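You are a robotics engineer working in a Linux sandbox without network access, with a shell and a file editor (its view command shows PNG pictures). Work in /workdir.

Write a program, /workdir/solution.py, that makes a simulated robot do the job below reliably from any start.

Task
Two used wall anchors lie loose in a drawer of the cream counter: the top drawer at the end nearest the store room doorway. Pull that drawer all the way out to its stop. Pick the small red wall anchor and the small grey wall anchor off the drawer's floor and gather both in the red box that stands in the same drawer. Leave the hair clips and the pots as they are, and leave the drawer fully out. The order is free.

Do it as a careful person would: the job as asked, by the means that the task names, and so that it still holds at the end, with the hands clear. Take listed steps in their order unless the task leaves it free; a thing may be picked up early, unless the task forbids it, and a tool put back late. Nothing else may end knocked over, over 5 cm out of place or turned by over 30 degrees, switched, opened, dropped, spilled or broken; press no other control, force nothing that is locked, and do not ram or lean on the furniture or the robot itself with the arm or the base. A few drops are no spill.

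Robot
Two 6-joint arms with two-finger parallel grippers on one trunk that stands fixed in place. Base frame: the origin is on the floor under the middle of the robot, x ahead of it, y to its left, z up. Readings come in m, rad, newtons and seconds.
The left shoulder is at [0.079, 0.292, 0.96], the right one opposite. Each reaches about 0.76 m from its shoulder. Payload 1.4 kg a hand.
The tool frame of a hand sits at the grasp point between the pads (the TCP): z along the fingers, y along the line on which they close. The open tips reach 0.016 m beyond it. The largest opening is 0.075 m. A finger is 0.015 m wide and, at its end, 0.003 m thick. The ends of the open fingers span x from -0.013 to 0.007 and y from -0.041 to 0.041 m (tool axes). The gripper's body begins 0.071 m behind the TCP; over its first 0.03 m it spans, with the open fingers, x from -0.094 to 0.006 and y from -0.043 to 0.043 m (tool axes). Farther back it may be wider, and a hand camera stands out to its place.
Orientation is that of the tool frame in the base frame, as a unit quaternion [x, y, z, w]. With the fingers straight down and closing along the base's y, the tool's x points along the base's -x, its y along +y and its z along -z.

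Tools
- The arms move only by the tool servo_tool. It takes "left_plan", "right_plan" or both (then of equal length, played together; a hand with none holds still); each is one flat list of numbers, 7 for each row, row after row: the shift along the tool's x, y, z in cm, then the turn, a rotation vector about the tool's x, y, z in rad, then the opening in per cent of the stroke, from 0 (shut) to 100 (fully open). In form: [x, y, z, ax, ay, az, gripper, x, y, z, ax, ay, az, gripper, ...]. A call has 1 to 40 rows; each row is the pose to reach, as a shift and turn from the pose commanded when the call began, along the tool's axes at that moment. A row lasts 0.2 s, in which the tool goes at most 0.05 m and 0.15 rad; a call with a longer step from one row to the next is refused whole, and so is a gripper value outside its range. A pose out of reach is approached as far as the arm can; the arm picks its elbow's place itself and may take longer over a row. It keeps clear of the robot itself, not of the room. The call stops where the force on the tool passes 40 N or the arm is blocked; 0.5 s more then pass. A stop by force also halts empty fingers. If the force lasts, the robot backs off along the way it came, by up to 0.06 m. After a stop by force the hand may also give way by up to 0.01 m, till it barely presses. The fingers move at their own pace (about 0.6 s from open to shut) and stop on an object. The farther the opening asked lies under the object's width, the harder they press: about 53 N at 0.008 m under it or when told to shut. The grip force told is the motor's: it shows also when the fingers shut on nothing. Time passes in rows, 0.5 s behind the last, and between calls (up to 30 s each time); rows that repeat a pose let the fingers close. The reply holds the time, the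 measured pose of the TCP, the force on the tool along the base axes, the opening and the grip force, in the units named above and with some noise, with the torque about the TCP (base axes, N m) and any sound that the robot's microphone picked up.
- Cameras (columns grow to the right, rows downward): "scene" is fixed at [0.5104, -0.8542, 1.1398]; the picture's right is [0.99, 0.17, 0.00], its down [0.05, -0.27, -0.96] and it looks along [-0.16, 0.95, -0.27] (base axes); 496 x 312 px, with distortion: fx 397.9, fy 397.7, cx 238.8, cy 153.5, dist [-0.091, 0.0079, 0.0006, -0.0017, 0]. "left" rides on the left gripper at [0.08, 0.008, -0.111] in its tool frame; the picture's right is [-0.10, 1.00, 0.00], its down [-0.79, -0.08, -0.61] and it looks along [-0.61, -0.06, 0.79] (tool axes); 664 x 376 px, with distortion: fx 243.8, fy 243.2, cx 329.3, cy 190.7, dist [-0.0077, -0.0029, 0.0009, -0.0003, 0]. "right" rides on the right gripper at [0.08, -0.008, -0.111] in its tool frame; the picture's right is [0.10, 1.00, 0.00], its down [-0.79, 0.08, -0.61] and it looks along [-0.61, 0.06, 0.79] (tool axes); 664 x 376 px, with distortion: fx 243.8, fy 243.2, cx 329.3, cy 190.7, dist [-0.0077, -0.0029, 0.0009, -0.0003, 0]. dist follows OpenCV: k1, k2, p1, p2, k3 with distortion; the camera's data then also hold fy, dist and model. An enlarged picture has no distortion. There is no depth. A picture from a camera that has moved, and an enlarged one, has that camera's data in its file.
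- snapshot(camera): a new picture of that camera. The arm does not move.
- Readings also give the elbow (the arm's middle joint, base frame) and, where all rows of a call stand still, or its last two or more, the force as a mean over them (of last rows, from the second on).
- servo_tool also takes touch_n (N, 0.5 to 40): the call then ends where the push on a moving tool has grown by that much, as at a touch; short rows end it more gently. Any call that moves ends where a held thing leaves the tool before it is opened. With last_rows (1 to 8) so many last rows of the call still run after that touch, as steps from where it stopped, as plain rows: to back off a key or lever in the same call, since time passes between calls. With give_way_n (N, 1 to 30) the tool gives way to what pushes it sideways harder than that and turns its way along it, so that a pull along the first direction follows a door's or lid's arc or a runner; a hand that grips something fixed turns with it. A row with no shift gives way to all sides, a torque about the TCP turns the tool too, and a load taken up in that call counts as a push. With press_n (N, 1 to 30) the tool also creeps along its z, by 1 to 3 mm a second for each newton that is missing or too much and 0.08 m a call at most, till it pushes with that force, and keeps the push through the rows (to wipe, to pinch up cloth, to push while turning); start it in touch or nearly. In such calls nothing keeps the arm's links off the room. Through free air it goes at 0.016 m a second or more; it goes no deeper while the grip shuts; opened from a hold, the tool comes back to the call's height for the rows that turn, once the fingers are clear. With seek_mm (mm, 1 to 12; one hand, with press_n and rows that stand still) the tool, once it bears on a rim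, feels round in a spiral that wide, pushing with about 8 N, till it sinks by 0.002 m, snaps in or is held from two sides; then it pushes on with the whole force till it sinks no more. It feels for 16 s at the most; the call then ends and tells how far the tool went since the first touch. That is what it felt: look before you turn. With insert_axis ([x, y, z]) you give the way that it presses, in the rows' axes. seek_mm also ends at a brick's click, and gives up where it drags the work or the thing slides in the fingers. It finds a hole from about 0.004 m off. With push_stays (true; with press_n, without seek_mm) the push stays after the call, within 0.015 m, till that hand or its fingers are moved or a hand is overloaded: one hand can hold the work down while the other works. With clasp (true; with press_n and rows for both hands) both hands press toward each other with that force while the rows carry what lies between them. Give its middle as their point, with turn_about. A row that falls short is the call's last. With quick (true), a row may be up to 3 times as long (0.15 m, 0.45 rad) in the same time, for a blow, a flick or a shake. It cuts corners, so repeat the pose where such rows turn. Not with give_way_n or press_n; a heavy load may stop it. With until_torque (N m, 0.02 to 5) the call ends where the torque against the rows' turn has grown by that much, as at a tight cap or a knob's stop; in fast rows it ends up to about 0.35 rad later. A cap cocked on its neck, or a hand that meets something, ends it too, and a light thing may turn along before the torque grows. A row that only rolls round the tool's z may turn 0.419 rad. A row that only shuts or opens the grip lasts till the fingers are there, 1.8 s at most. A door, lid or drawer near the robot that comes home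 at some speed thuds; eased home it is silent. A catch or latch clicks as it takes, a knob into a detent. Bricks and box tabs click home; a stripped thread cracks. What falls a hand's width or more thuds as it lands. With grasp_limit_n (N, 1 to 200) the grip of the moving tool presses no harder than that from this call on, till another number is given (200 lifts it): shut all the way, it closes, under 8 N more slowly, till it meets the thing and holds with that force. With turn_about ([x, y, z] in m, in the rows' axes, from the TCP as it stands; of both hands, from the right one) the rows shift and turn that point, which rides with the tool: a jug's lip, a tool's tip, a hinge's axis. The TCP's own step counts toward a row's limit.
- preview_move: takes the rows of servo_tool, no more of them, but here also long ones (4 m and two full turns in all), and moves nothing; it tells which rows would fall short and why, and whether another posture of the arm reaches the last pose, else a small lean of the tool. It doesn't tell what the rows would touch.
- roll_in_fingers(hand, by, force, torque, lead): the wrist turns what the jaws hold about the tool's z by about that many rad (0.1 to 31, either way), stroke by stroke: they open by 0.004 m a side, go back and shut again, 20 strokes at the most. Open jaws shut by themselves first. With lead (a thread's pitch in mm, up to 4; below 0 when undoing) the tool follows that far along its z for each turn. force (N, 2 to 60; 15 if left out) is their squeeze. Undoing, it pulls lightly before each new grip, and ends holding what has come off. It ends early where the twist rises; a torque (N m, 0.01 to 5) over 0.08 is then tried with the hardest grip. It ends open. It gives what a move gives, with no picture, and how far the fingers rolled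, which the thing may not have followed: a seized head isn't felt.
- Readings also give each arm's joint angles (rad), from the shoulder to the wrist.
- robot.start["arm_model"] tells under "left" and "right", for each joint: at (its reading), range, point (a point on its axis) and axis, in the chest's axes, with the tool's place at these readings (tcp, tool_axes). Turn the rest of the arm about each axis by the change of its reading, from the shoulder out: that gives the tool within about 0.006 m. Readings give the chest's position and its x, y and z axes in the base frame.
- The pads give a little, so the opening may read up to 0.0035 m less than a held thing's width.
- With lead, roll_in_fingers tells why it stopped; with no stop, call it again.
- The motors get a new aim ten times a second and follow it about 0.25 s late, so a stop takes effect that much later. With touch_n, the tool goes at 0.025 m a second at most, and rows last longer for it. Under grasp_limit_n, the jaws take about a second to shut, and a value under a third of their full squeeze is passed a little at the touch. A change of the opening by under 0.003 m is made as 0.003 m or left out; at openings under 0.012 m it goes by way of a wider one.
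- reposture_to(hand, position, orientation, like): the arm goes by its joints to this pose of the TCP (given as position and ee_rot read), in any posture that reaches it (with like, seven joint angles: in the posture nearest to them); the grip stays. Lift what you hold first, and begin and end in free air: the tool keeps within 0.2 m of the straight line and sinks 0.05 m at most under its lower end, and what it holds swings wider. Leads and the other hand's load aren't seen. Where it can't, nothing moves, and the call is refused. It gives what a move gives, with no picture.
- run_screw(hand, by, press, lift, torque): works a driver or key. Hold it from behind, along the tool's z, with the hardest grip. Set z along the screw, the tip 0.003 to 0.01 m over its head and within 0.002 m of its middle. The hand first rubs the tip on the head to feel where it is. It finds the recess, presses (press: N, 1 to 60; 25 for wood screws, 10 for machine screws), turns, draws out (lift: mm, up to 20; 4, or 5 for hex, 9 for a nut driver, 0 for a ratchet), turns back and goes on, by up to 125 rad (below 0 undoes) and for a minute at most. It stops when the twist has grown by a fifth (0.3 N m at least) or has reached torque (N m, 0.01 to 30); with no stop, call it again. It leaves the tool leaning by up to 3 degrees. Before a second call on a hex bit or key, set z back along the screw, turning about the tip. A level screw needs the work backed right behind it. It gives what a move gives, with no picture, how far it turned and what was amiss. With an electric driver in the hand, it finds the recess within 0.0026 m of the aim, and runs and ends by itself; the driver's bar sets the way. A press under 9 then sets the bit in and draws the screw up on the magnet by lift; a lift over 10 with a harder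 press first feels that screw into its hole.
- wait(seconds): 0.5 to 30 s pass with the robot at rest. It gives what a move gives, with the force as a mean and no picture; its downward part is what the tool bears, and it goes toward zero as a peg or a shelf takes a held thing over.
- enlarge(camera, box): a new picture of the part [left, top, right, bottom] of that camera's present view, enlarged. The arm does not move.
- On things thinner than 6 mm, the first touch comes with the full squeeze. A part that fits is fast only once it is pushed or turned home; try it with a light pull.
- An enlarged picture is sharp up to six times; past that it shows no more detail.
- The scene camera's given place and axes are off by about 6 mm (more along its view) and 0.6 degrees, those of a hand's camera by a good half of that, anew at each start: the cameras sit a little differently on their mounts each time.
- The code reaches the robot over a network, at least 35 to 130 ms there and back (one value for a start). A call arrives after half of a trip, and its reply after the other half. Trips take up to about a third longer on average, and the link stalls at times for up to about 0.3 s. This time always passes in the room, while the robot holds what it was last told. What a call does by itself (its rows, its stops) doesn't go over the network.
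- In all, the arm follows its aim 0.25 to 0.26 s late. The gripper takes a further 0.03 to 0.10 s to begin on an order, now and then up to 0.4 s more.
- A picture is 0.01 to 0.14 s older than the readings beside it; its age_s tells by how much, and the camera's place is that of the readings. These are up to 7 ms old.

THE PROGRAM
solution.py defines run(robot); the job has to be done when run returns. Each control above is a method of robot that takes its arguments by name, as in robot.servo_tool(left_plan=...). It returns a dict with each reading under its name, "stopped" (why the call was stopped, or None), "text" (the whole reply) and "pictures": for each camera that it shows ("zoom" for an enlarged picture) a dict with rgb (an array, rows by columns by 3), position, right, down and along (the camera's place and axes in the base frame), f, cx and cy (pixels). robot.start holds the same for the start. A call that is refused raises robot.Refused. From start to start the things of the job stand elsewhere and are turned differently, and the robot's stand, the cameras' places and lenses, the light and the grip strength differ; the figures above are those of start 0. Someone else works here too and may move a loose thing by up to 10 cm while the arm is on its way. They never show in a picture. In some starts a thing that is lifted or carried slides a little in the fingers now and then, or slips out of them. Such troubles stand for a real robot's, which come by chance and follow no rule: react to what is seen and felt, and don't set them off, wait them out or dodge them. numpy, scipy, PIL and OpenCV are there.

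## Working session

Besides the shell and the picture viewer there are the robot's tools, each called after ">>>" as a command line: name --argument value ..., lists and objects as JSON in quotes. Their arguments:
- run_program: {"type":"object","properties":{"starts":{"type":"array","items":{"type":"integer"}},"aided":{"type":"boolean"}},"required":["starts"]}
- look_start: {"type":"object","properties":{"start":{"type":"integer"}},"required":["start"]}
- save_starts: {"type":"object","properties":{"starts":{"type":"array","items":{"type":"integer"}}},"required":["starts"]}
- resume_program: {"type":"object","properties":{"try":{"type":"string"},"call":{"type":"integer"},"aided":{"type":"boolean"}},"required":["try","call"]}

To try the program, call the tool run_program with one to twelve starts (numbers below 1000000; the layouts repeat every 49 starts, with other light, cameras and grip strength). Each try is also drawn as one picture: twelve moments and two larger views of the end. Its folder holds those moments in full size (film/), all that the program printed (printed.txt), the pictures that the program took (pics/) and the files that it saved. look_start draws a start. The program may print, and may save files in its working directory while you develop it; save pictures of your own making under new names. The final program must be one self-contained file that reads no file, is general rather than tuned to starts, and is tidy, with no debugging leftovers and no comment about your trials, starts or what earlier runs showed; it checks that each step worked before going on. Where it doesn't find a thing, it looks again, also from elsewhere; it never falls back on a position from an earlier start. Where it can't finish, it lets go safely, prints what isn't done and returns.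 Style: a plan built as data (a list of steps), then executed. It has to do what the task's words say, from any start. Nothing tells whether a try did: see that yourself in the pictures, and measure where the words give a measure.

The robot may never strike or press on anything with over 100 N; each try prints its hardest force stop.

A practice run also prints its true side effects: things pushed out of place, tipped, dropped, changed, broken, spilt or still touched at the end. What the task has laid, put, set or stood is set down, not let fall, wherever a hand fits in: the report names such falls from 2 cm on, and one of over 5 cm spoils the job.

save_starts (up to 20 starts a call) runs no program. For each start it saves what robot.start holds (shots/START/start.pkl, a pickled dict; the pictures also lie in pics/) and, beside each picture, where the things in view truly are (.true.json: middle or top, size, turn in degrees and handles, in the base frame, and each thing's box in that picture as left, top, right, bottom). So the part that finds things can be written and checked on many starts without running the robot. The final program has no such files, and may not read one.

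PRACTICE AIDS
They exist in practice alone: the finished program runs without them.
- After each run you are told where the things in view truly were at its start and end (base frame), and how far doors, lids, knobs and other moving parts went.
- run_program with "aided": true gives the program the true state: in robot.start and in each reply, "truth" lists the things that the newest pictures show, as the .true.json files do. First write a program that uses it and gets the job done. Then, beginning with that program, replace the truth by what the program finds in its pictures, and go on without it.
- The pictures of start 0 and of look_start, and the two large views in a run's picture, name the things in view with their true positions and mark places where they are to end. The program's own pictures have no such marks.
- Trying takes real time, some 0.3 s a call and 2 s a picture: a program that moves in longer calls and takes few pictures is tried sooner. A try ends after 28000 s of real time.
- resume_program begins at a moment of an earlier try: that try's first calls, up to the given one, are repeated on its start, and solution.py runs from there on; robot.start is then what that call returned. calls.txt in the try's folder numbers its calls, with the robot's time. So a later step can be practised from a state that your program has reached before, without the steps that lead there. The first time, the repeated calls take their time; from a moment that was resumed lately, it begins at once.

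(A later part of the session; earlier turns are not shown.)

```bash
cd /workdir; cat src/d_move.py
```

```text
# ------------------------------------------------------------------------------------------- moving and looking

NOTHING = np.zeros((0, 3))


class Hands:
    """Moves the hands to true poses, round what is known to be in the way, and takes their pictures."""

    def __init__(self, robot):
        self.robot, self.estimate, self.contents = robot, Estimate(), Contents()
        self.reply = robot.wait(seconds=0.5)
        self.aim = {hand: self.reading(hand) for hand in SIDE}
        self.opening = {hand: STROKE for hand in SIDE}
        self.load = dict.fromkeys(SIDE, NOTHING)
        self.told_mount, self.last_view, self.parked = {}, {}, set()

    def reading(self, hand):
        return frame(self.reply[hand + "_position"], Rotation.from_quat(self.reply[hand + "_ee_rot"]).as_matrix())

    def width(self, hand):
        return self.reply[hand + "_grip_width"]

    def tool(self, hand):
        """Where the hand truly is."""
        return self.estimate.tool(hand, arm_joints(hand, self.reading(hand)))

    def aimed(self, hand):
        """Where the hand would truly be if it had reached its command."""
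        return self.estimate.tool(hand, arm_joints(hand, self.aim[hand]))

    def picture(self, hand):
        """Takes a picture and fits it to the counter; tells whether its pose can be trusted."""
        view = self.last_view[hand] = View(hand, self.robot.snapshot(camera=hand)["pictures"][hand])
        if hand not in self.told_mount:
            self.told_mount[hand] = inv(self.reading(hand)) @ view.told
            self.estimate.mount[hand] = fit_mount(view, self.told_mount[hand], self.width(hand))
        view.mask_hand(self.estimate.mount[hand], self.width(hand))
        q = arm_joints(hand, view.told @ inv(self.told_mount[hand]))
        if self.estimate.take(view, q, self.contents.blocks()):
            return True
        return view.fit.expected < 50 and self.estimate.doubt(hand) < 0.005

    def look(self, hand):
        """Learns from a picture, or from a second one if the arm may still have swayed; tells whether it could."""
        if not self.picture(hand):
            self.reply = self.robot.wait(seconds=1.5)
            if not self.picture(hand):
                return False
        view = self.last_view[hand]
        if view.out > 0.15 and view.pose[2, 3] > BOX_RIM + 0.02:
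            self.contents.update(view)
        return True

    def play(self, hand, legs, speed=0.15, opening=None, **options):
        """Runs the joint paths one after the other, easing in and out; tells why the robot stopped, if it did."""
        self.opening[hand] = self.opening[hand] if opening is None else opening
        self.parked.discard(hand)
        poses = []
        for leg in legs:
            tools = arm_chain(hand, leg)[0]
            steps = between(tools[:-1], tools[1:])
            rows = np.r_[0, np.cumsum(np.maximum(norm(steps[:, :3]) / (0.2 * speed), norm(steps[:, 3:]) / 0.11) + 1e-6)]
            marks = rows[-1] * np.sin(np.linspace(0, np.pi / 2, int(1.4 * rows[-1]) + 6)[1:]) ** 2
            poses += list(arm_chain(hand, np.transpose([np.interp(marks, rows, joint) for joint in leg.T]))[0])
            poses.append(poses[-1])
        for first in range(0, len(poses), 40):
            batch = np.array(poses[first:first + 40])
            rows = np.c_[between(self.aim[hand], batch) * [100, 100, 100, 1, 1, 1],
                         np.full(len(batch), 100 * self.opening[hand] / STROKE)]
            self.reply = self.robot.servo_tool(**{hand + "_plan": rows.ravel().tolist()}, **options)
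            if self.reply["stopped"]:
                way = np.concatenate([line(a, b) for a, b in zip([self.aim[hand], *batch], batch)])
                self.aim[hand] = way[norm(between(way, self.reading(hand)) * [1, 1, 1, 0.2, 0.2, 0.2]).argmin()]
                return self.reply["stopped"]
            self.aim[hand] = batch[-1]
        return None

    def slide(self, hand, *goals, **options):
        """Goes straight from pose to pose."""
        way = (self.aimed(hand),) + goals
        return self.play(hand, [self.estimate.joints(hand, line(a, b))[0] for a, b in zip(way, way[1:])], **options)

    def grip(self, hand, opening, **options):
        self.slide(hand, self.aimed(hand), opening=opening, **options)
        return self.width(hand)

    def settle(self, hand, goal, tolerance, speed=0.06, **options):
        """Goes straight to a pose and then makes up for the arm's friction and sag."""
        lead, stops = np.zeros(3), 0
        for _ in range(3):
            stopped = self.slide(hand, shifted(goal, lead), speed=speed, **options)
            stops += bool(stopped)
            miss = goal[:3, 3] - self.tool(hand)[:3, 3]
            if norm(miss) < tolerance or stops > 1:
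                break
            lead = lead if stopped else np.clip(lead + 0.85 * miss, -0.015, 0.015)
        if norm(miss) > (tolerance if stops > 1 else 0.018):
            raise Trouble(f"something holds up the {hand} hand")

    def back_off(self, hand, *shifts):
        """Leaves a contact by these shifts; in free air the command and the hand are then taken to agree again."""
        here = self.tool(hand)
        self.slide(hand, *[shifted(here, by) for by in np.cumsum(shifts, 0)], speed=0.1)
        if self.astray(hand):
            self.aim[hand] = self.reading(hand)

    def astray(self, hand):
        miss = between(self.aim[hand], self.reading(hand))
        return norm(miss[:3]) > 0.015 or norm(miss[3:]) > 0.035

    def clearance(self, hand, q, opening, blocks, things=None):
        """The least gap to the blocks, the robot's own beam and the things in the drawer, at each row of joints."""
        estimate = self.estimate
        true = q + estimate.state[estimate.OFFSETS[hand]]
        centres, radii = arm_balls(hand, true, opening)
        tool = arm_chain(hand, true)[0]
        centres = np.concatenate([centres, carried(tool, self.load[hand])], -2)
        margins = 0.025 * norm(centres - tool[..., None, :3, 3])
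        radii = np.r_[radii, np.full(len(self.load[hand]), ANCHOR_RADIUS)] + margins
        places = carried(estimate.arm_frame(hand), centres)
        gaps = np.minimum(block_distance(places, blocks), block_distance(centres, BEAM[None]) - 0.008)
        if things is not None:
            gaps = np.minimum(gaps, things(places + [estimate.out, 0, 0]))
        return (gaps - radii).min(-1)

    def blocks(self, floor=True):
        solid = furniture(self.estimate.out)
        return np.r_[surroundings(self.estimate.out), solid if floor else solid[:-1]]

    def route(self, hand, goal, opening):
        """The shortest clear way: draw back from here, swing by the joints, and go straight in at the goal."""
        blocks, things = self.blocks(), self.contents.distance()

        def escapes(end):
            ways = [np.zeros(3)] + [length * way for length in (0.03, 0.07, 0.12, 0.18, 0.25) for way in (
                UP, -end[:3, 2], unit(UP + [-1, 0, 0]), unit(UP + [0.5, 0, 0]))]
            for way in ways:
                q, room = self.estimate.joints(hand, line(end, shifted(end, way), 8))
                if room.min() >= min(0.03, room[0] - 0.005):
                    yield q, norm(way), self.clearance(hand, q, opening, blocks, things)

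        leaving, arriving = list(escapes(self.aimed(hand))), list(escapes(goal))
        wanted = min(0.02, leaving[0][2][0] - 0.002, arriving[0][2][0] - 0.002)
        best, best_gap = None, min(wanted, 0.004) - 1e-6
        pairs = sorted(product(leaving, arriving), key=lambda pair: pair[0][1] + pair[1][1])
        for (out, up, out_gaps), (into, down, in_gaps) in pairs:
            gap = min(out_gaps.min(), in_gaps.min())
            if gap > best_gap:
                swing = np.linspace(out[-1], into[-1], 8 + int(20 * np.abs(out[-1] - into[-1]).max()))
                gaps = self.clearance(hand, swing, opening, blocks, things)
                far = np.minimum(np.arange(len(swing)) + 30 * up, np.arange(len(swing))[::-1] + 30 * down)
                gap = min(gap, (gaps - np.minimum(0.003 * far, max(0, 0.012 - wanted))).min())
                if gap > best_gap:
                    best, best_gap = [out] * int(up > 0) + [swing] + [into[::-1]] * int(down > 0), gap
                    if gap >= wanted:
                        break
        if best is None:
            raise Trouble(f"no clear way for the {hand} hand")
        return best

    def travel(self, hand, goal, opening=None, speed=0.17):
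        opening = self.opening[hand] if opening is None else opening
        for _ in range(3):
            legs = self.route(hand, goal, max(opening, self.width(hand)))
            stopped = self.play(hand, legs, speed, opening)
            if stopped:
                raise Trouble(f"the {hand} hand was stopped: {stopped}")
            if not self.astray(hand):
                return
            self.aim[hand] = self.reading(hand)
        raise Trouble(f"the {hand} hand does not reach its goal")

    def is_above(self, hand, goal, height, beside, turned):
        tool = self.tool(hand)
        miss = tool[:3, 3] - goal[:3, 3]
        return miss[2] < height + 0.015 and norm(miss[:2]) < beside and norm(between(goal, tool)[3:]) < turned

    def park(self, hand):
        """Puts the hand beside its shoulder, clear of the counter and of the other arm's work."""
        if hand not in self.parked:
            tries = grid([0.2, 0.26, 0.14], [0.42, 0.36, 0.5])
            goals = self.estimate.robot_frame() @ frame(
                np.c_[tries * [1, SIDE[hand]], np.full(len(tries), 1.03)], hand_axes([20 * SIDE[hand], 5, 0]))
            q, room = self.estimate.joints(hand, goals)
            gaps = np.minimum(self.clearance(hand, q, STROKE, self.blocks()), 0.05)
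            self.travel(hand, goals[(gaps - (room < 0.05)).argmax()], speed=0.2)
            self.parked.add(hand)

    def use(self, hand):
        self.park("left" if hand == "right" else "right")

    def strain(self, hand, poses):
        """A cost that grows as a joint nears an end of its range."""
        room = self.estimate.joints(hand, poses)[1]
        return np.where(room < 0.04, np.inf, 30 * np.maximum(0.2 - room, 0) ** 2)

    def cheapest(self, hand, ways, cost, gaps, wanted, least, limit=np.inf):
        """The index and cost of the best way, each being a row of poses; `gaps` tells how clear joint angles are."""
        cost = cost + self.strain(hand, ways).max(1)
        order, best = np.argsort(cost), (None, limit)
        for batch in np.array_split(order, 1 + len(order) // 200):
            total = cost[batch]
            for stage in range(ways.shape[1]):
                batch, total = batch[total < best[1]], total[total < best[1]]
                if len(batch):
                    gap = gaps(self.estimate.joints(hand, ways[batch, stage])[0])
                    penalty = np.where(gap < least, np.inf, 3 * np.maximum(1 - gap / wanted, 0) ** 2)
                    total = np.maximum(total, cost[batch] + penalty)
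            if total.min(initial=np.inf) < best[1]:
                best = batch[total.argmin()], total.min()
        return best

    def swing_cost(self, hand, poses):
        """Favours the hand at work, and poses near the one that it has."""
        turn = np.abs(self.estimate.joints(hand, poses)[0] - arm_joints(hand, self.aim[hand])).max(-1)
        return 0.15 * np.minimum(turn, 0.3) / 0.3 + 0.05 * turn + 0.2 * (hand in self.parked)
```

```bash
cd /workdir; cat src/a_model.py
```

```text
"""Pull the top drawer of the cream counter out to its stop and gather its two wall anchors in its red box.

The arms' readings are off by several degrees, so each hand picture is fitted to the counter's edges; the fits
tell where the counter stands, how far the drawer is out and how each arm differs from its readings.
Unless said otherwise, poses are in the counter's frame: origin on the ground under the shut drawer's handle,
x into the counter, y to the left, z up.
"""
from collections import namedtuple
from contextlib import suppress
from itertools import product

import cv2
import numpy as np
from scipy.ndimage import gaussian_filter1d, map_coordinates
from scipy.optimize import least_squares
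from scipy.spatial.transform import Rotation


class Trouble(Exception):
    """A step did not work."""


# ---------------------------------------------------------------------------------------------------- poses

UP = np.array([0.0, 0.0, 1.0])
inv = np.linalg.inv


def dot(a, b):
    return np.einsum("...i,...i", a, b)


def norm(v):
    return np.sqrt(dot(v, v))


def unit(v):
    return v / norm(v)[..., None]


def grid(*axes):
    """Every combination of the given values, one a row."""
    return np.stack(np.meshgrid(*axes, indexing="ij"), -1).reshape(-1, len(axes))


def frame(position, axes):
    out = np.zeros(np.broadcast_shapes(np.shape(position)[:-1], np.shape(axes)[:-2]) + (4, 4))
    out[..., :3, :3], out[..., :3, 3], out[..., 3, 3] = axes, position, 1
    return out


def pose(position=(0, 0, 0), turn=(0, 0, 0)):
    return frame(position, Rotation.from_rotvec(np.array(turn, float)).as_matrix())


def nudge(step):
    """The pose of a shift and a rotation vector, six numbers."""
    return pose(step[..., :3], step[..., 3:6])


def between(a, b):
    """Shift and rotation vector from pose a to pose b, in the axes of a."""
    step = inv(a) @ b
    return np.concatenate([step[..., :3, 3], Rotation.from_matrix(step[..., :3, :3]).as_rotvec()], -1)


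def carried(poses, points):
    return points @ np.swapaxes(poses[..., :3, :3], -1, -2) + poses[..., None, :3, 3]


def shifted(poses, by):
    return frame(poses[..., :3, 3] + by, poses[..., :3, :3])


def line(a, b, count=10):
    """Poses on the straight way from a to b."""
    return a @ nudge(np.linspace(0, 1, count)[:, None] * between(a, b))


def hand_axes(angles):
    """Fingers down, then (degrees) turned about the vertical, leant toward their backs and toward the tool's y."""
    return Rotation.from_euler("ZYX", np.multiply(angles, [1, -1, 1]), degrees=True).as_matrix() * [-1, 1, -1]


def heading(angle):
    return np.stack([np.cos(angle), np.sin(angle), np.zeros_like(angle)], -1)


# ------------------------------------------------------------------------------------------------- the robot

SIDE = {"left": 1, "right": -1}
STROKE = 0.075
SHOULDER_OUT, UPPER_ARM, FOREARM, WRIST, ELBOW_BEND = 0.02, 0.264, 0.2522, 0.0739, 0.2403
TOOL_LENGTH, TOOL_OFFSET = 0.1666, 0.0435
JOINT_LOW = np.array([-2.58, -1.535, 0.4, -1.535, 0.035, -2.059])
JOINT_HIGH = np.array([3.0, 2.059, 3.054, 1.535, 3.106, 2.059])
BEAM = np.array([[-0.1, -0.46, 0.82], [0.16, 0.46, 0.875]])
TIP = 0.016
FINGER_Z = [-0.067, -0.055, -0.04, -0.02, -0.01, 0.0, 0.008, TIP]
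FINGER_BACK = [-0.094, -0.094, -0.062, -0.04, -0.03, -0.02, -0.012, -0.004]
FINGER_THICK = [0.027, 0.024, 0.018, 0.01, 0.0065, 0.0046, 0.0033, 0.003]
FINGER_FRONT = 0.007


def arm_base(hand):
    return np.array([0.06, 0.3 * SIDE[hand], 0.96])


def arm_chain(hand, q):
    """For joint angles q: the tool's pose, the elbow, the first wrist joint, the second one and its axis."""
    q1, q2, q3, q4, q5, q6 = (q[..., k, None] for k in range(6))
    side = SIDE[hand]
    out = heading(-side * q1[..., 0])
    across = np.cross(UP, out)

    def link(pitch):
        return out * np.sin(pitch) + UP * np.cos(pitch)

    elbow = arm_base(hand) + SHOULDER_OUT * out + UPPER_ARM * link(q2)
    knuckle = elbow + FOREARM * link(q2 + q3 - ELBOW_BEND)
    along = link(q2 + q3 + q4)
    wrist, axis = knuckle + WRIST * along, np.cross(across, along)
    z = along * np.sin(q5) - side * across * np.cos(q5)
    x = axis * np.cos(q6) - side * np.cross(z, axis) * np.sin(q6)
    tool = frame(wrist + TOOL_LENGTH * z + TOOL_OFFSET * x, np.stack([x, np.cross(z, x), z], -1))
    return tool, elbow, knuckle, wrist, axis


def arm_joints(hand, tool):
    """Joint angles for tool poses; beyond the arm's reach the elbow comes out stretched, which is out of range."""
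    side, x, z = SIDE[hand], tool[..., :3, 0], tool[..., :3, 2]
    wrist = tool[..., :3, 3] - TOOL_LENGTH * z - TOOL_OFFSET * x - arm_base(hand)
    swing = np.arctan2(wrist[..., 1], wrist[..., 0])
    out = heading(swing)
    across = np.cross(UP, out)
    pitch = np.arctan2(dot(z, out), z[..., 2]) % (2 * np.pi)
    along = out * np.sin(pitch)[..., None] + UP * np.cos(pitch)[..., None]
    knuckle, axis = wrist - WRIST * along, np.cross(across, along)
    far, high = dot(knuckle, out) - SHOULDER_OUT, knuckle[..., 2]
    bend = np.arccos(np.clip((far**2 + high**2 - UPPER_ARM**2 - FOREARM**2) / (2 * UPPER_ARM * FOREARM), -1, 1))
    q2 = np.arctan2(far, high) - np.arctan2(FOREARM * np.sin(bend), UPPER_ARM + FOREARM * np.cos(bend))
    q3 = bend + ELBOW_BEND
    q5 = np.arccos(np.clip(-side * dot(z, across), -1, 1))
    q6 = -side * np.arctan2(dot(np.cross(axis, x), z), dot(axis, x))
    return np.stack([-side * swing, q2, q3, pitch - q2 - q3, q5, q6], -1)


def joint_room(q):
    """How far the joint nearest to an end of its range is from it."""
    return np.minimum(q - JOINT_LOW, JOINT_HIGH - q).min(-1)


def finger_points(opening, side):
    """Points on the edges of one finger, in the tool's frame."""
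    z = np.r_[np.arange(TIP, -0.04, -0.005), -0.047, -0.055, -0.067]
    back, outer = np.interp(z, FINGER_Z, FINGER_BACK), opening / 2 + np.interp(z, FINGER_Z, FINGER_THICK)
    front, inner = np.full_like(z, FINGER_FRONT), np.full_like(z, opening / 2)
    edges = (front, inner), (front, outer), ((front + back) / 2, outer), (back, outer), (back, inner)
    return np.concatenate([np.c_[x, side * y, z] for x, y in edges])


def finger_tips(opening):
    half = opening / 2 + FINGER_THICK[-1]
    return grid([FINGER_BACK[-1], FINGER_FRONT], [-half, half], [TIP])


def body_points(opening):
    half = max(0.043, opening / 2 + 0.025)
    return grid(np.linspace(-0.094, 0.006, 7), np.linspace(-half, half, 6), [-0.067, -0.09])


def arm_balls(hand, q, opening):
    """Centres and radii of balls that stand for the hand and forearm, at each row of joint angles."""
    tool, elbow, knuckle, wrist, axis = arm_chain(hand, q)
    rigid = [(np.r_[finger_points(opening, 1), finger_points(opening, -1)], 0.0), (body_points(opening), 0.002),
             (grid([-TOOL_OFFSET], [0], np.linspace(-0.11, -0.19, 5)), 0.031), ([[-0.08, 0, -0.105]], 0.017),
             (grid(np.linspace(0, 0.07, 6), [0.008 * SIDE[hand]], [-0.126]), 0.008),
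             ([[0.086, 0.008 * SIDE[hand], -0.125]], 0.02)]
    parts = [(carried(tool, np.array(points)), radius) for points, radius in rigid]
    along = unit(wrist - knuckle)
    rim = [wrist - 0.082 * axis + 0.025 * (np.cos(a) * along + np.sin(a) * np.cross(axis, along))
           for a in np.arange(8) * np.pi / 4]
    parts += [(np.stack(rim, -2), 0.014), ((wrist - 0.05 * axis)[..., None, :], 0.038),
              (np.linspace(knuckle, elbow, 6, axis=-2), 0.042)]
    return np.concatenate([p for p, _ in parts], -2), np.concatenate([np.full(p.shape[-2], r) for p, r in parts])


# ---------------------------------------------------------------------------------------------- the furniture

FACE, HALF_FRONT, NEXT_DOOR = 0.0334, 0.2494, 0.751
GAPS_Z, PLINTH_Z = (0.665, 0.477, 0.2896), 0.1
HANDLE_Z, HANDLE_PITCH, HANDLE_HALF, HANDLE_RADIUS = 0.771, 0.1895, 0.0646, 0.0057
TOP_FRONT, TOP_END, TOP_UNDER, TOP_Z, RAIL_UNDER = 0.0166, -0.259, 0.8526, 0.8784, 0.8336
PANEL_BACK, PANEL_LOW, PANEL_TOP = 0.0516, 0.67, 0.847
INNER_FRONT, INNER_BACK, INNER_SIDE, OUTER_SIDE, WALL_TOP, FLOOR = 0.0611, 0.511, 0.2125, 0.2227, 0.7954, 0.696
TRAVEL = 0.39


def furniture(out):
    """Solid blocks (low corner, high corner) of the counter with its drawer `out` metres out."""
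    drawer = np.array([[[FACE, -HALF_FRONT, PANEL_LOW], [PANEL_BACK, HALF_FRONT, PANEL_TOP]],
                       [[FACE, -OUTER_SIDE, PANEL_LOW], [INNER_FRONT, OUTER_SIDE, WALL_TOP]],
                       [[FACE, -OUTER_SIDE, PANEL_LOW], [INNER_BACK, -INNER_SIDE, WALL_TOP]],
                       [[FACE, INNER_SIDE, PANEL_LOW], [INNER_BACK, OUTER_SIDE, WALL_TOP]],
                       [[FACE, -OUTER_SIDE, PANEL_LOW], [INNER_BACK, OUTER_SIDE, FLOOR]]]) - [out, 0, 0]
    return np.r_[[[[TOP_FRONT, TOP_END, TOP_UNDER], [0.65, 2, TOP_Z]],
                  [[PANEL_BACK, -HALF_FRONT, RAIL_UNDER], [0.11, HALF_FRONT, TOP_Z]]], drawer]


def surroundings(out):
    """Blocks to keep out of besides: the handle, the carcass, the doorway's wall and what stands on the worktop."""
    return np.array([[[-out - HANDLE_RADIUS, -HANDLE_HALF, HANDLE_Z - HANDLE_RADIUS],
                      [FACE - out, HANDLE_HALF, HANDLE_Z + HANDLE_RADIUS]],
                     [[FACE, OUTER_SIDE, 0], [1, 2, TOP_Z]], [[FACE, -1, 0], [1, -OUTER_SIDE, TOP_Z]],
                     [[FACE, -1, RAIL_UNDER], [1, 2, TOP_Z]], [[-0.02, -1, 0], [1, -0.29, 2]],
                     [[0.07, -1, TOP_Z], [1, 2, 0.96]], [[0.16, -1, TOP_Z], [1, 2, 1.15]]])


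def block_distance(points, blocks):
    """Signed distance from points to the nearest of the blocks."""
    columns, nearest = points.reshape(-1, 3).T.astype(np.float32, order="C"), np.inf
    for low, high in blocks[..., None].astype(np.float32):
        over = np.maximum(low - columns, columns - high)
        nearest = np.minimum(nearest, np.sqrt((np.maximum(over, 0) ** 2).sum(0)) + np.minimum(over.max(0), 0))
    return nearest.reshape(points.shape[:-1])


def hidden(eye, points, blocks):
    """Whether a block stands between the eye and each point."""
    ray = points - eye + 1e-9
    eyes, rays = (np.broadcast_to(v, ray.shape).reshape(-1, 3).T.astype(np.float32, order="C") for v in (eye, ray))
    covered = False
    for low, high in blocks[..., None].astype(np.float32):
        a, b = (low + 0.0015 - eyes) / rays, (high - 0.0015 - eyes) / rays
        enter, leave = np.minimum(a, b).max(0), np.maximum(a, b).min(0)
        covered |= (enter < leave) & (enter < 1) & (leave > 0)
    return covered.reshape(ray.shape[:-1])


def counter_edges(out, shut):
    """The counter's straight edges: how each looks, and its two ends."""
    edges = [("wood" if shut else "step", (TOP_FRONT, TOP_END, TOP_UNDER), (TOP_FRONT, OUTER_SIDE, TOP_UNDER)),
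             ("wood", (TOP_FRONT, OUTER_SIDE, TOP_UNDER), (TOP_FRONT, 1.2, TOP_UNDER)),
             ("step", (TOP_FRONT, TOP_END, TOP_Z), (TOP_FRONT, 1.2, TOP_Z)),
             ("step", (TOP_FRONT, TOP_END, TOP_Z), (0.5, TOP_END, TOP_Z)),
             ("gap", (FACE, HALF_FRONT + 0.001, PLINTH_Z), (FACE, HALF_FRONT + 0.001, 0.82 if shut else 0.65)),
             ("gap", (FACE, NEXT_DOOR, PLINTH_Z), (FACE, NEXT_DOOR, 0.65))]
    for z in HANDLE_Z - HANDLE_PITCH * np.arange(4 if shut else 1):
        edges.append(("bar", (-out, 0.012 - HANDLE_HALF, z), (-out, HANDLE_HALF - 0.012, z)))
        edges += [("bar", (0.012 - out, y, z), (FACE - 0.003 - out, y, z)) for y in (HANDLE_HALF, -HANDLE_HALF)]
    if shut:
        edges += [("gap", (FACE, -HALF_FRONT, z), (FACE, HALF_FRONT, z)) for z in GAPS_Z]
        edges += [("step", (FACE, -HALF_FRONT, PLINTH_Z), (FACE, 1.2, PLINTH_Z)),
                  ("step", (FACE, 0.001 - HALF_FRONT, PLINTH_Z), (FACE, 0.001 - HALF_FRONT, 0.82))]
    else:
        crosswise = [("step", FACE, HALF_FRONT, PANEL_TOP),
                     ("step", PANEL_BACK, HALF_FRONT, PANEL_TOP),
                     ("step", INNER_FRONT, INNER_SIDE, WALL_TOP),
                     ("soft", INNER_FRONT, INNER_SIDE, FLOOR),
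                     ("step", INNER_BACK, INNER_SIDE, WALL_TOP + 0.0034),
                     ("soft", INNER_BACK, INNER_SIDE, FLOOR + 0.003)]
        edges += [(kind, (x - out, -half, z), (x - out, half, z)) for kind, x, half, z in crosswise]
        edges.append(("step", (PANEL_BACK, -INNER_SIDE, RAIL_UNDER), (PANEL_BACK, INNER_SIDE, RAIL_UNDER)))
        lengthwise = [("step", FACE, PANEL_BACK - out, HALF_FRONT, PANEL_TOP),
                      ("step", INNER_FRONT, FACE, INNER_SIDE, WALL_TOP),
                      ("step", INNER_FRONT, FACE, OUTER_SIDE, WALL_TOP),
                      ("soft", INNER_FRONT, FACE, INNER_SIDE, FLOOR)]
        edges += [(kind, (near - out, side * y, z), (far, side * y, z))
                  for side in (1, -1) for kind, near, far, y, z in lengthwise]
    return [np.array(column) for column in zip(*edges)]
```

```bash
cd /workdir; cat src/c_find.py
```

```text
# ---------------------------------------------------------------------------------------- what lies in the drawer
# These places are in the drawer's frame, which is the counter's moved out with the drawer.

ANCHOR_LENGTH, ANCHOR_RADIUS = 0.038, 0.0043
BOX_HALF, BOX_CORNER, BOX_RIM, BOX_FLOOR = np.array([0.05, 0.04]), 0.011, FLOOR + 0.045, FLOOR + 0.003
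POT_RADIUS, POT_RING, POT_TOP = 0.036, 0.0295, FLOOR + 0.04
CELL = 0.001
MAP_X, MAP_Y = np.arange(0.02, 0.55, CELL), np.arange(-0.24, 0.24, CELL)
MAP = grid(MAP_X, MAP_Y).reshape(len(MAP_X), len(MAP_Y), 2)
INSIDE = np.clip(MAP, [INNER_FRONT + 0.004, 0.004 - INNER_SIDE], [INNER_BACK - 0.004, INNER_SIDE - 0.004])
LYING = FLOOR + ANCHOR_RADIUS
COLOURS = "red", "grey"

Anchor = namedtuple("Anchor", "centre angle sightings")
Patch = namedtuple("Patch", "centre angle length misfit")


def cells(places):
    """The map's column and row of places."""
    return ((places[..., :2] - MAP[0, 0]) / CELL)[..., ::-1]


def at_height(places, z):
    return np.concatenate([places, np.full_like(places[..., :1], z)], -1)


def grown(mask, radius):
    disc = cv2.getStructuringElement(cv2.MORPH_ELLIPSE, (2 * radius + 1,) * 2)
    return cv2.dilate(mask.astype(np.uint8), disc) > 0


def wall_gap(places):
    """How far inside the drawer's walls places are."""
    x, y = places[..., 0], places[..., 1]
    return np.min([x - INNER_FRONT, INNER_BACK - x, INNER_SIDE - np.abs(y)], 0)


def box_frame(box):
    return pose((box[0], box[1], 0), (0, 0, box[2]))


def box_outline(box):
    """Points round the box's rim and round its foot."""
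    corners = np.repeat([[1, 1], [-1, 1], [-1, -1], [1, -1]], 3, 0) * (BOX_HALF - BOX_CORNER)
    rim = corners + BOX_CORNER * heading(np.pi / 4 * (2 * np.arange(4)[:, None] + np.arange(3)).ravel())[:, :2]
    return carried(box_frame(box), np.r_[at_height(rim, BOX_RIM), at_height(rim, FLOOR)])


def same_place(box, other):
    return norm(box[:2] - other[:2]) < 0.007 and abs(np.sin(box[2] - other[2])) < 0.1


def pot_outline(pot):
    rim = pot + POT_RADIUS * heading(np.arange(16) * np.pi / 8)[:, :2]
    return np.r_[at_height(rim, POT_TOP), at_height(rim, FLOOR)]


def anchor_points(anchor):
    along = np.linspace(-1, 1, 7)[:, None] * (ANCHOR_LENGTH / 2 - ANCHOR_RADIUS)
    return at_height(anchor.centre, LYING) + along * heading(anchor.angle)


def lies_as(anchor, other):
    return norm(anchor.centre - other.centre) < 0.007 and abs(np.sin(anchor.angle - other.angle)) < 0.2


def into_wall(anchor):
    """The shift by which an anchor was seen sunk into a wall, where it cannot lie."""
    reach = np.abs(anchor_points(anchor)[0, :2] - anchor.centre) + ANCHOR_RADIUS
    return anchor.centre - np.clip(anchor.centre, [INNER_FRONT, -INNER_SIDE] + reach, [INNER_BACK, INNER_SIDE] - reach)


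class DrawerMap:
    """A view redrawn as from straight above, true to scale at one height; `odd` is how it differs from the wood."""

    def __init__(self, view, height):
        self.eye, self.height, self.out = view.pose[:3, 3] + [view.out, 0, 0], height, view.out
        pixels = view.pixels(at_height(MAP - [view.out, 0], height))
        behind = hidden(self.eye, at_height(INSIDE, height), furniture(view.out) + [view.out, 0, 0])
        self.seen = view.in_sight(pixels) & ~behind
        self.tones = cv2.GaussianBlur(sample(view.tones, pixels), (0, 0), 0.8)
        hue = np.abs(self.tones[..., 2] - 0.12) < 0.2
        self.wood = np.median(self.tones[self.seen & hue], 0) if (self.seen & hue).any() else np.zeros(3)
        woody = self.seen & (np.abs(self.tones[..., 2] - self.wood[2]) < 0.22)
        rough = np.where(woody[..., None], self.tones - self.wood, 0)
        smooth = cv2.medianBlur(np.clip(128 + rough * [50, 200, 200], 0, 255).astype(np.uint8), 41)
        self.odd = self.tones - self.wood - (smooth - 128.0) / [50, 200, 200]
        light, warm, ruddy = np.moveaxis(self.odd, -1, 0)
        self.red = self.seen & (ruddy > 0.3) & (ruddy > 0.65 * warm)
        self.bare = (np.abs(ruddy) < 0.14) & (-0.11 < warm) & (warm < 0.35)
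        self.strange = (np.abs(ruddy) > 0.2) | (warm < -0.15) | (light < -0.8)

    def cast(self, points):
        """Where points of the drawer show in this map."""
        return self.eye + (points - self.eye) * (self.height - self.eye[2]) / (points[..., 2:] - self.eye[2])

    def silhouette(self, outline):
        mask = np.zeros(self.seen.shape, np.uint8)
        cv2.fillConvexPoly(mask, cv2.convexHull((16 * cells(self.cast(outline))).round().astype(np.int32)), 1, shift=4)
        return mask > 0

    def find_box(self, known):
        """The place and turn of the box whose silhouette covers the large red patch, if the view leaves no doubt;
        else the known box, unless it is seen to be gone."""
        if known is not None:
            shown = self.silhouette(box_outline(known)) & self.seen
            known = None if shown.sum() > 1500 and self.red[shown].mean() < 0.55 else known
        patch = grown(~grown(~self.red, 8), 11) & self.red & (self.odd[..., 2] > 0.5)
        if patch.sum() < 1500:
            return known
        hull, border = self.silhouette(at_height(MAP[patch], self.height)), grown(~self.seen, 4)
        side, top = (np.where(hull | border, self.red, np.clip(self.odd[..., 2] / least * 3 - 3, -1, 1))
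                     for least in (0.2, 0.5))

        def merit(box):
            outline = box_outline(box)
            moved = 1 if known is None else norm(np.r_[box[:2] - known[:2], 0.05 * np.sin(box[2] - known[2])])
            in_wall = max(-0.004 - wall_gap(outline).min(), 0)
            whole, mouth = self.silhouette(outline), self.silhouette(outline[:12])
            return top[mouth].sum() + side[whole & ~mouth].sum() + 400 * np.exp(-(moved / 0.02) ** 2) - 2e5 * in_wall

        def climb(box, sizes):
            best = merit(box)
            for size in sizes:
                steps = size * np.r_[np.eye(3), -np.eye(3)] * [1, 1, 20]
                while True:
                    merits = [merit(box + step) for step in steps]
                    if max(merits) <= best:
                        break
                    box, best = box + steps[np.argmax(merits)], max(merits)
            return box

        middle = MAP[patch].mean(0)
        middle -= (self.eye[:2] - middle) * (BOX_RIM - FLOOR) / 2 / (self.eye[2] - self.height)
        starts = [np.r_[middle, turn] for turn in np.arange(6) * np.pi / 6] + ([] if known is None else [known])
        fits = [climb(start, (0.008, 0.004, 0.002)) for start in starts]
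        box = climb(max(fits, key=merit), (0.001, 0.0005))
        rivals = [*fits, *(box + grid(*[[-0.0071, 0, 0.0071]] * 2, [-0.15, 0, 0.15]))]
        lead = merit(box) - max(merit(rival) for rival in rivals if not same_place(rival, box))
        self.debug3 = box, lead, merit(box), (self.silhouette(box_outline(box)) & self.seen).sum(), None if known is None else merit(box) - merit(known)  # DEV
        if lead > 150 and merit(box) > 0.65 * (self.silhouette(box_outline(box)) & self.seen).sum():
            return box
        moved = known is None or (norm(box[:2] - known[:2]) > 0.015 and merit(box) > merit(known) + 600)
        return None if moved else known

    def find_pots(self, known):
        """The middles of the black lids with their white rings; a known one stays unless it is seen to be gone."""
        span = np.arange(-45, 46) * CELL
        radius, seen = np.hypot(*np.meshgrid(span, span)), self.seen[..., None].astype(np.float32)

        def round_about(inner, outer):
            ring = (inner <= radius) & (radius < outer)
            sums = cv2.filter2D(np.dstack([self.tones[..., :2] * seen, seen]), -1, ring / ring.sum(),
                                borderType=cv2.BORDER_CONSTANT)
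            return np.moveaxis(sums[..., :2] / np.maximum(sums[..., 2:], 0.01), -1, 0), sums[..., 2]

        (white, _), shown = round_about(POT_RING - 0.001, POT_RING + 0.001)
        black = np.maximum(*(round_about(POT_RING + by - 0.001, POT_RING + by + 0.001)[0][0] for by in (-0.004, 0.004)))
        neutral = self.wood[1] - round_about(0, POT_RING)[0][1]
        pots = [pot for pot in known if lookup((shown < 0.7) | grown(neutral > 0.1, 8), cells(pot))]
        likely = (white - black > 0.25) & (neutral > 0.15) & (shown > 0.5) & (wall_gap(MAP) > POT_RADIUS - 0.008)
        merit = (white - black + neutral) * shown * likely
        while merit.max() > 0.2:
            best = np.unravel_index(merit.argmax(), merit.shape)
            self.debug2.append((merit[best], (white - black)[best], neutral[best], shown[best]))  # DEV
            merit[norm(MAP - MAP[best]) < 1.7 * POT_RADIUS] = 0
            pots = [other for other in pots if norm(other - MAP[best]) > 1.5 * POT_RADIUS] + [MAP[best]]
        return pots

    def strength(self, colour):
        """How much each place looks like an anchor of this colour; nothing where it does not."""
        _, warm, ruddy = np.moveaxis(self.odd, -1, 0)
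        if colour == "red":
            return ruddy * (self.red & (warm > 0.35 * ruddy))
        return -warm * (warm < -0.11) * ~grown(self.seen & ((ruddy > 0.2) | (ruddy < -0.28)), 2)

    def patches(self, colour, free):
        """The patches of this colour on the floor that is free to see, with how ill each fits an anchor."""
        strength = self.strength(colour) * free
        count, labels, stats, _ = cv2.connectedComponentsWithStats((strength > 0).astype(np.uint8))
        patches = []
        for k in 1 + np.flatnonzero(stats[1:, cv2.CC_STAT_AREA] > 120):
            patch = labels == k
            patch &= strength > 0.4 * np.percentile(strength[patch], 90)
            axes = np.linalg.eigh(np.cov(MAP[patch].T))[1][:, ::-1]
            along, across = (MAP[patch] @ axes).T
            ends = np.percentile(along, [0.5, 99.5])
            length, width = np.ptp(ends) + CELL, 3.7 * across.std()
            centre = axes @ [ends.mean(), across.mean()]
            slant = np.abs((centre - self.eye[:2]) @ axes) / (self.eye[2] - LYING)

            def strips(lengthwise, crosswise):
                return np.array([cells(centre + side * grid(lengthwise, crosswise) @ axes.T) for side in (1, -1)])

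            beyond = strips(length / 2 + np.arange(0.004, 0.0075, CELL), [-CELL, 0, CELL])
            beside = strips(np.linspace(-0.3, 0.3, 7) * length, [width / 2 + 0.003])
            tone = np.median(self.odd[patch], 0)
            taper = abs(np.log((along > ends.mean()).sum() / max((along < ends.mean()).sum(), 1) + 1e-6))
            misfit = max(abs(length - ANCHOR_LENGTH - 0.002) / 0.008,
                         abs(width - 2 * ANCHOR_RADIUS * np.hypot(1, slant[1])) / 0.004,
                         (1 - patch.sum() * CELL**2 / (length * width)) / 0.4, taper / 0.45,
                         (1 - lookup(free, beyond).mean(1).min()) / 0.3,
                         (1 - lookup(self.bare, beyond).mean(1).min()) / 0.6,
                         (1 - lookup(self.bare & free, beside).mean(1).max()) / 0.35,
                         norm(slant) / 2.2, abs(tone[0] + tone[1] + 0.54) / 0.45 if colour == "grey" else 0)
            self.debug.append((colour, centre, length, width, misfit, tone, slant, taper, patch.sum() * CELL**2 / (length * width), lookup(free, beyond).mean(1), lookup(self.bare, beyond).mean(1), lookup(self.bare & free, beside).mean(1)))  # DEV
            if wall_gap(centre) > -0.002 and centre[0] < self.out + 0.08:
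                patches.append(Patch(centre, np.arctan2(axes[1, 0], axes[0, 0]), length, misfit))
        return sorted(patches, key=lambda patch: patch.misfit)

    def find_anchor(self, colour, free, known):
        """The anchor of this colour; the known one stays unless it is seen again, or seen to be gone or a clip."""
        patches = self.patches(colour, free)
        if known is not None:
            near = [patch for patch in patches if norm(patch.centre - known.centre) < 0.018]
            points = cells(anchor_points(known))
            shown = lookup(~grown(~free, 3), points)
            gone = shown.sum() >= 4 and not lookup(grown(self.strength(colour) > 0, 4), points)[shown].any()
            if near and near[0].misfit < 1:
                return Anchor(*near[0][:2], known.sightings + 1)
            if not gone and not any(0.052 < patch.length < 0.062 for patch in near):
                return known
        return Anchor(*patches[0][:2], 1) if patches and patches[0].misfit < 1 else None


class Contents:
    """What the pictures have shown in the drawer so far."""

    def __init__(self):
        self.box, self.pots, self.anchors, self.boxed = None, [], dict.fromkeys(COLOURS), {}
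        self.clutter = np.zeros(MAP.shape[:2], bool)
        self.unseen = np.ones(MAP.shape[:2], bool)

    def update(self, view):
        floor = DrawerMap(view, LYING)
        view.floor, floor.debug, floor.debug2 = floor, [], []  # DEV
        if floor.eye[2] > WALL_TOP:
            tops = DrawerMap(view, POT_TOP)
            tops.debug2 = floor.debug2  # DEV
            self.box, self.pots = tops.find_box(self.box), tops.find_pots(self.pots)
        tall = grown(~grown(~floor.red, 11), 12)
        for outline in self.outlines():
            tall |= grown(floor.silhouette(outline), 2)
        free = floor.seen & ~tall
        floor.free = free  # DEV
        self.clutter[free] = floor.strange[free]
        self.unseen &= grown(~free, 12)
        self.anchors = {colour: floor.find_anchor(colour, free, known) for colour, known in self.anchors.items()}

    def outlines(self):
        return [pot_outline(pot) for pot in self.pots] + ([] if self.box is None else [box_outline(self.box)])

    def blocks(self):
        """Blocks that stand for the box and the pots where it matters what they hide."""
        inset = np.array([0.006, 0.006, 0])
        return np.reshape([[outline.min(0) + inset, outline.max(0) - inset] for outline in self.outlines()], (-1, 2, 3))

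    def distance(self, spare=None):
        """A function that tells how far points are from the things in the drawer, but for the anchor to spare."""
        low = self.clutter & (wall_gap(MAP) > 0.004)
        low = grown(~grown(~low, 1), 1)
        if spare is not None:
            low &= norm(MAP[:, :, None] - anchor_points(spare)[:, :2]).min(-1) > 0.011
        if self.box is not None:
            low &= norm(MAP - self.box[:2]) > BOX_HALF[0]
        apart = cv2.distanceTransform((~low).astype(np.uint8), cv2.DIST_L2, 3) * CELL

        def measure(points):
            def upright(beside, top):
                above = points[..., 2] - top
                return np.hypot(np.maximum(beside, 0), np.maximum(above, 0)) + np.minimum(np.maximum(beside, above), 0)

            gaps = [upright(lookup(apart, cells(points)) + 0.001, LYING + ANCHOR_RADIUS) + 0.001]
            gaps += [upright(norm(points[..., :2] - pot) - POT_RADIUS, POT_TOP) for pot in self.pots]
            if self.box is not None:
                over = np.abs(carried(inv(box_frame(self.box)), points)[..., :2]) - BOX_HALF + BOX_CORNER
                outside = norm(np.maximum(over, 0)) + np.minimum(over.max(-1), 0) - BOX_CORNER
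                gaps.append(upright(np.abs(outside + 0.002) - 0.002, BOX_RIM))
            return np.min(gaps, 0)

        return measure
```

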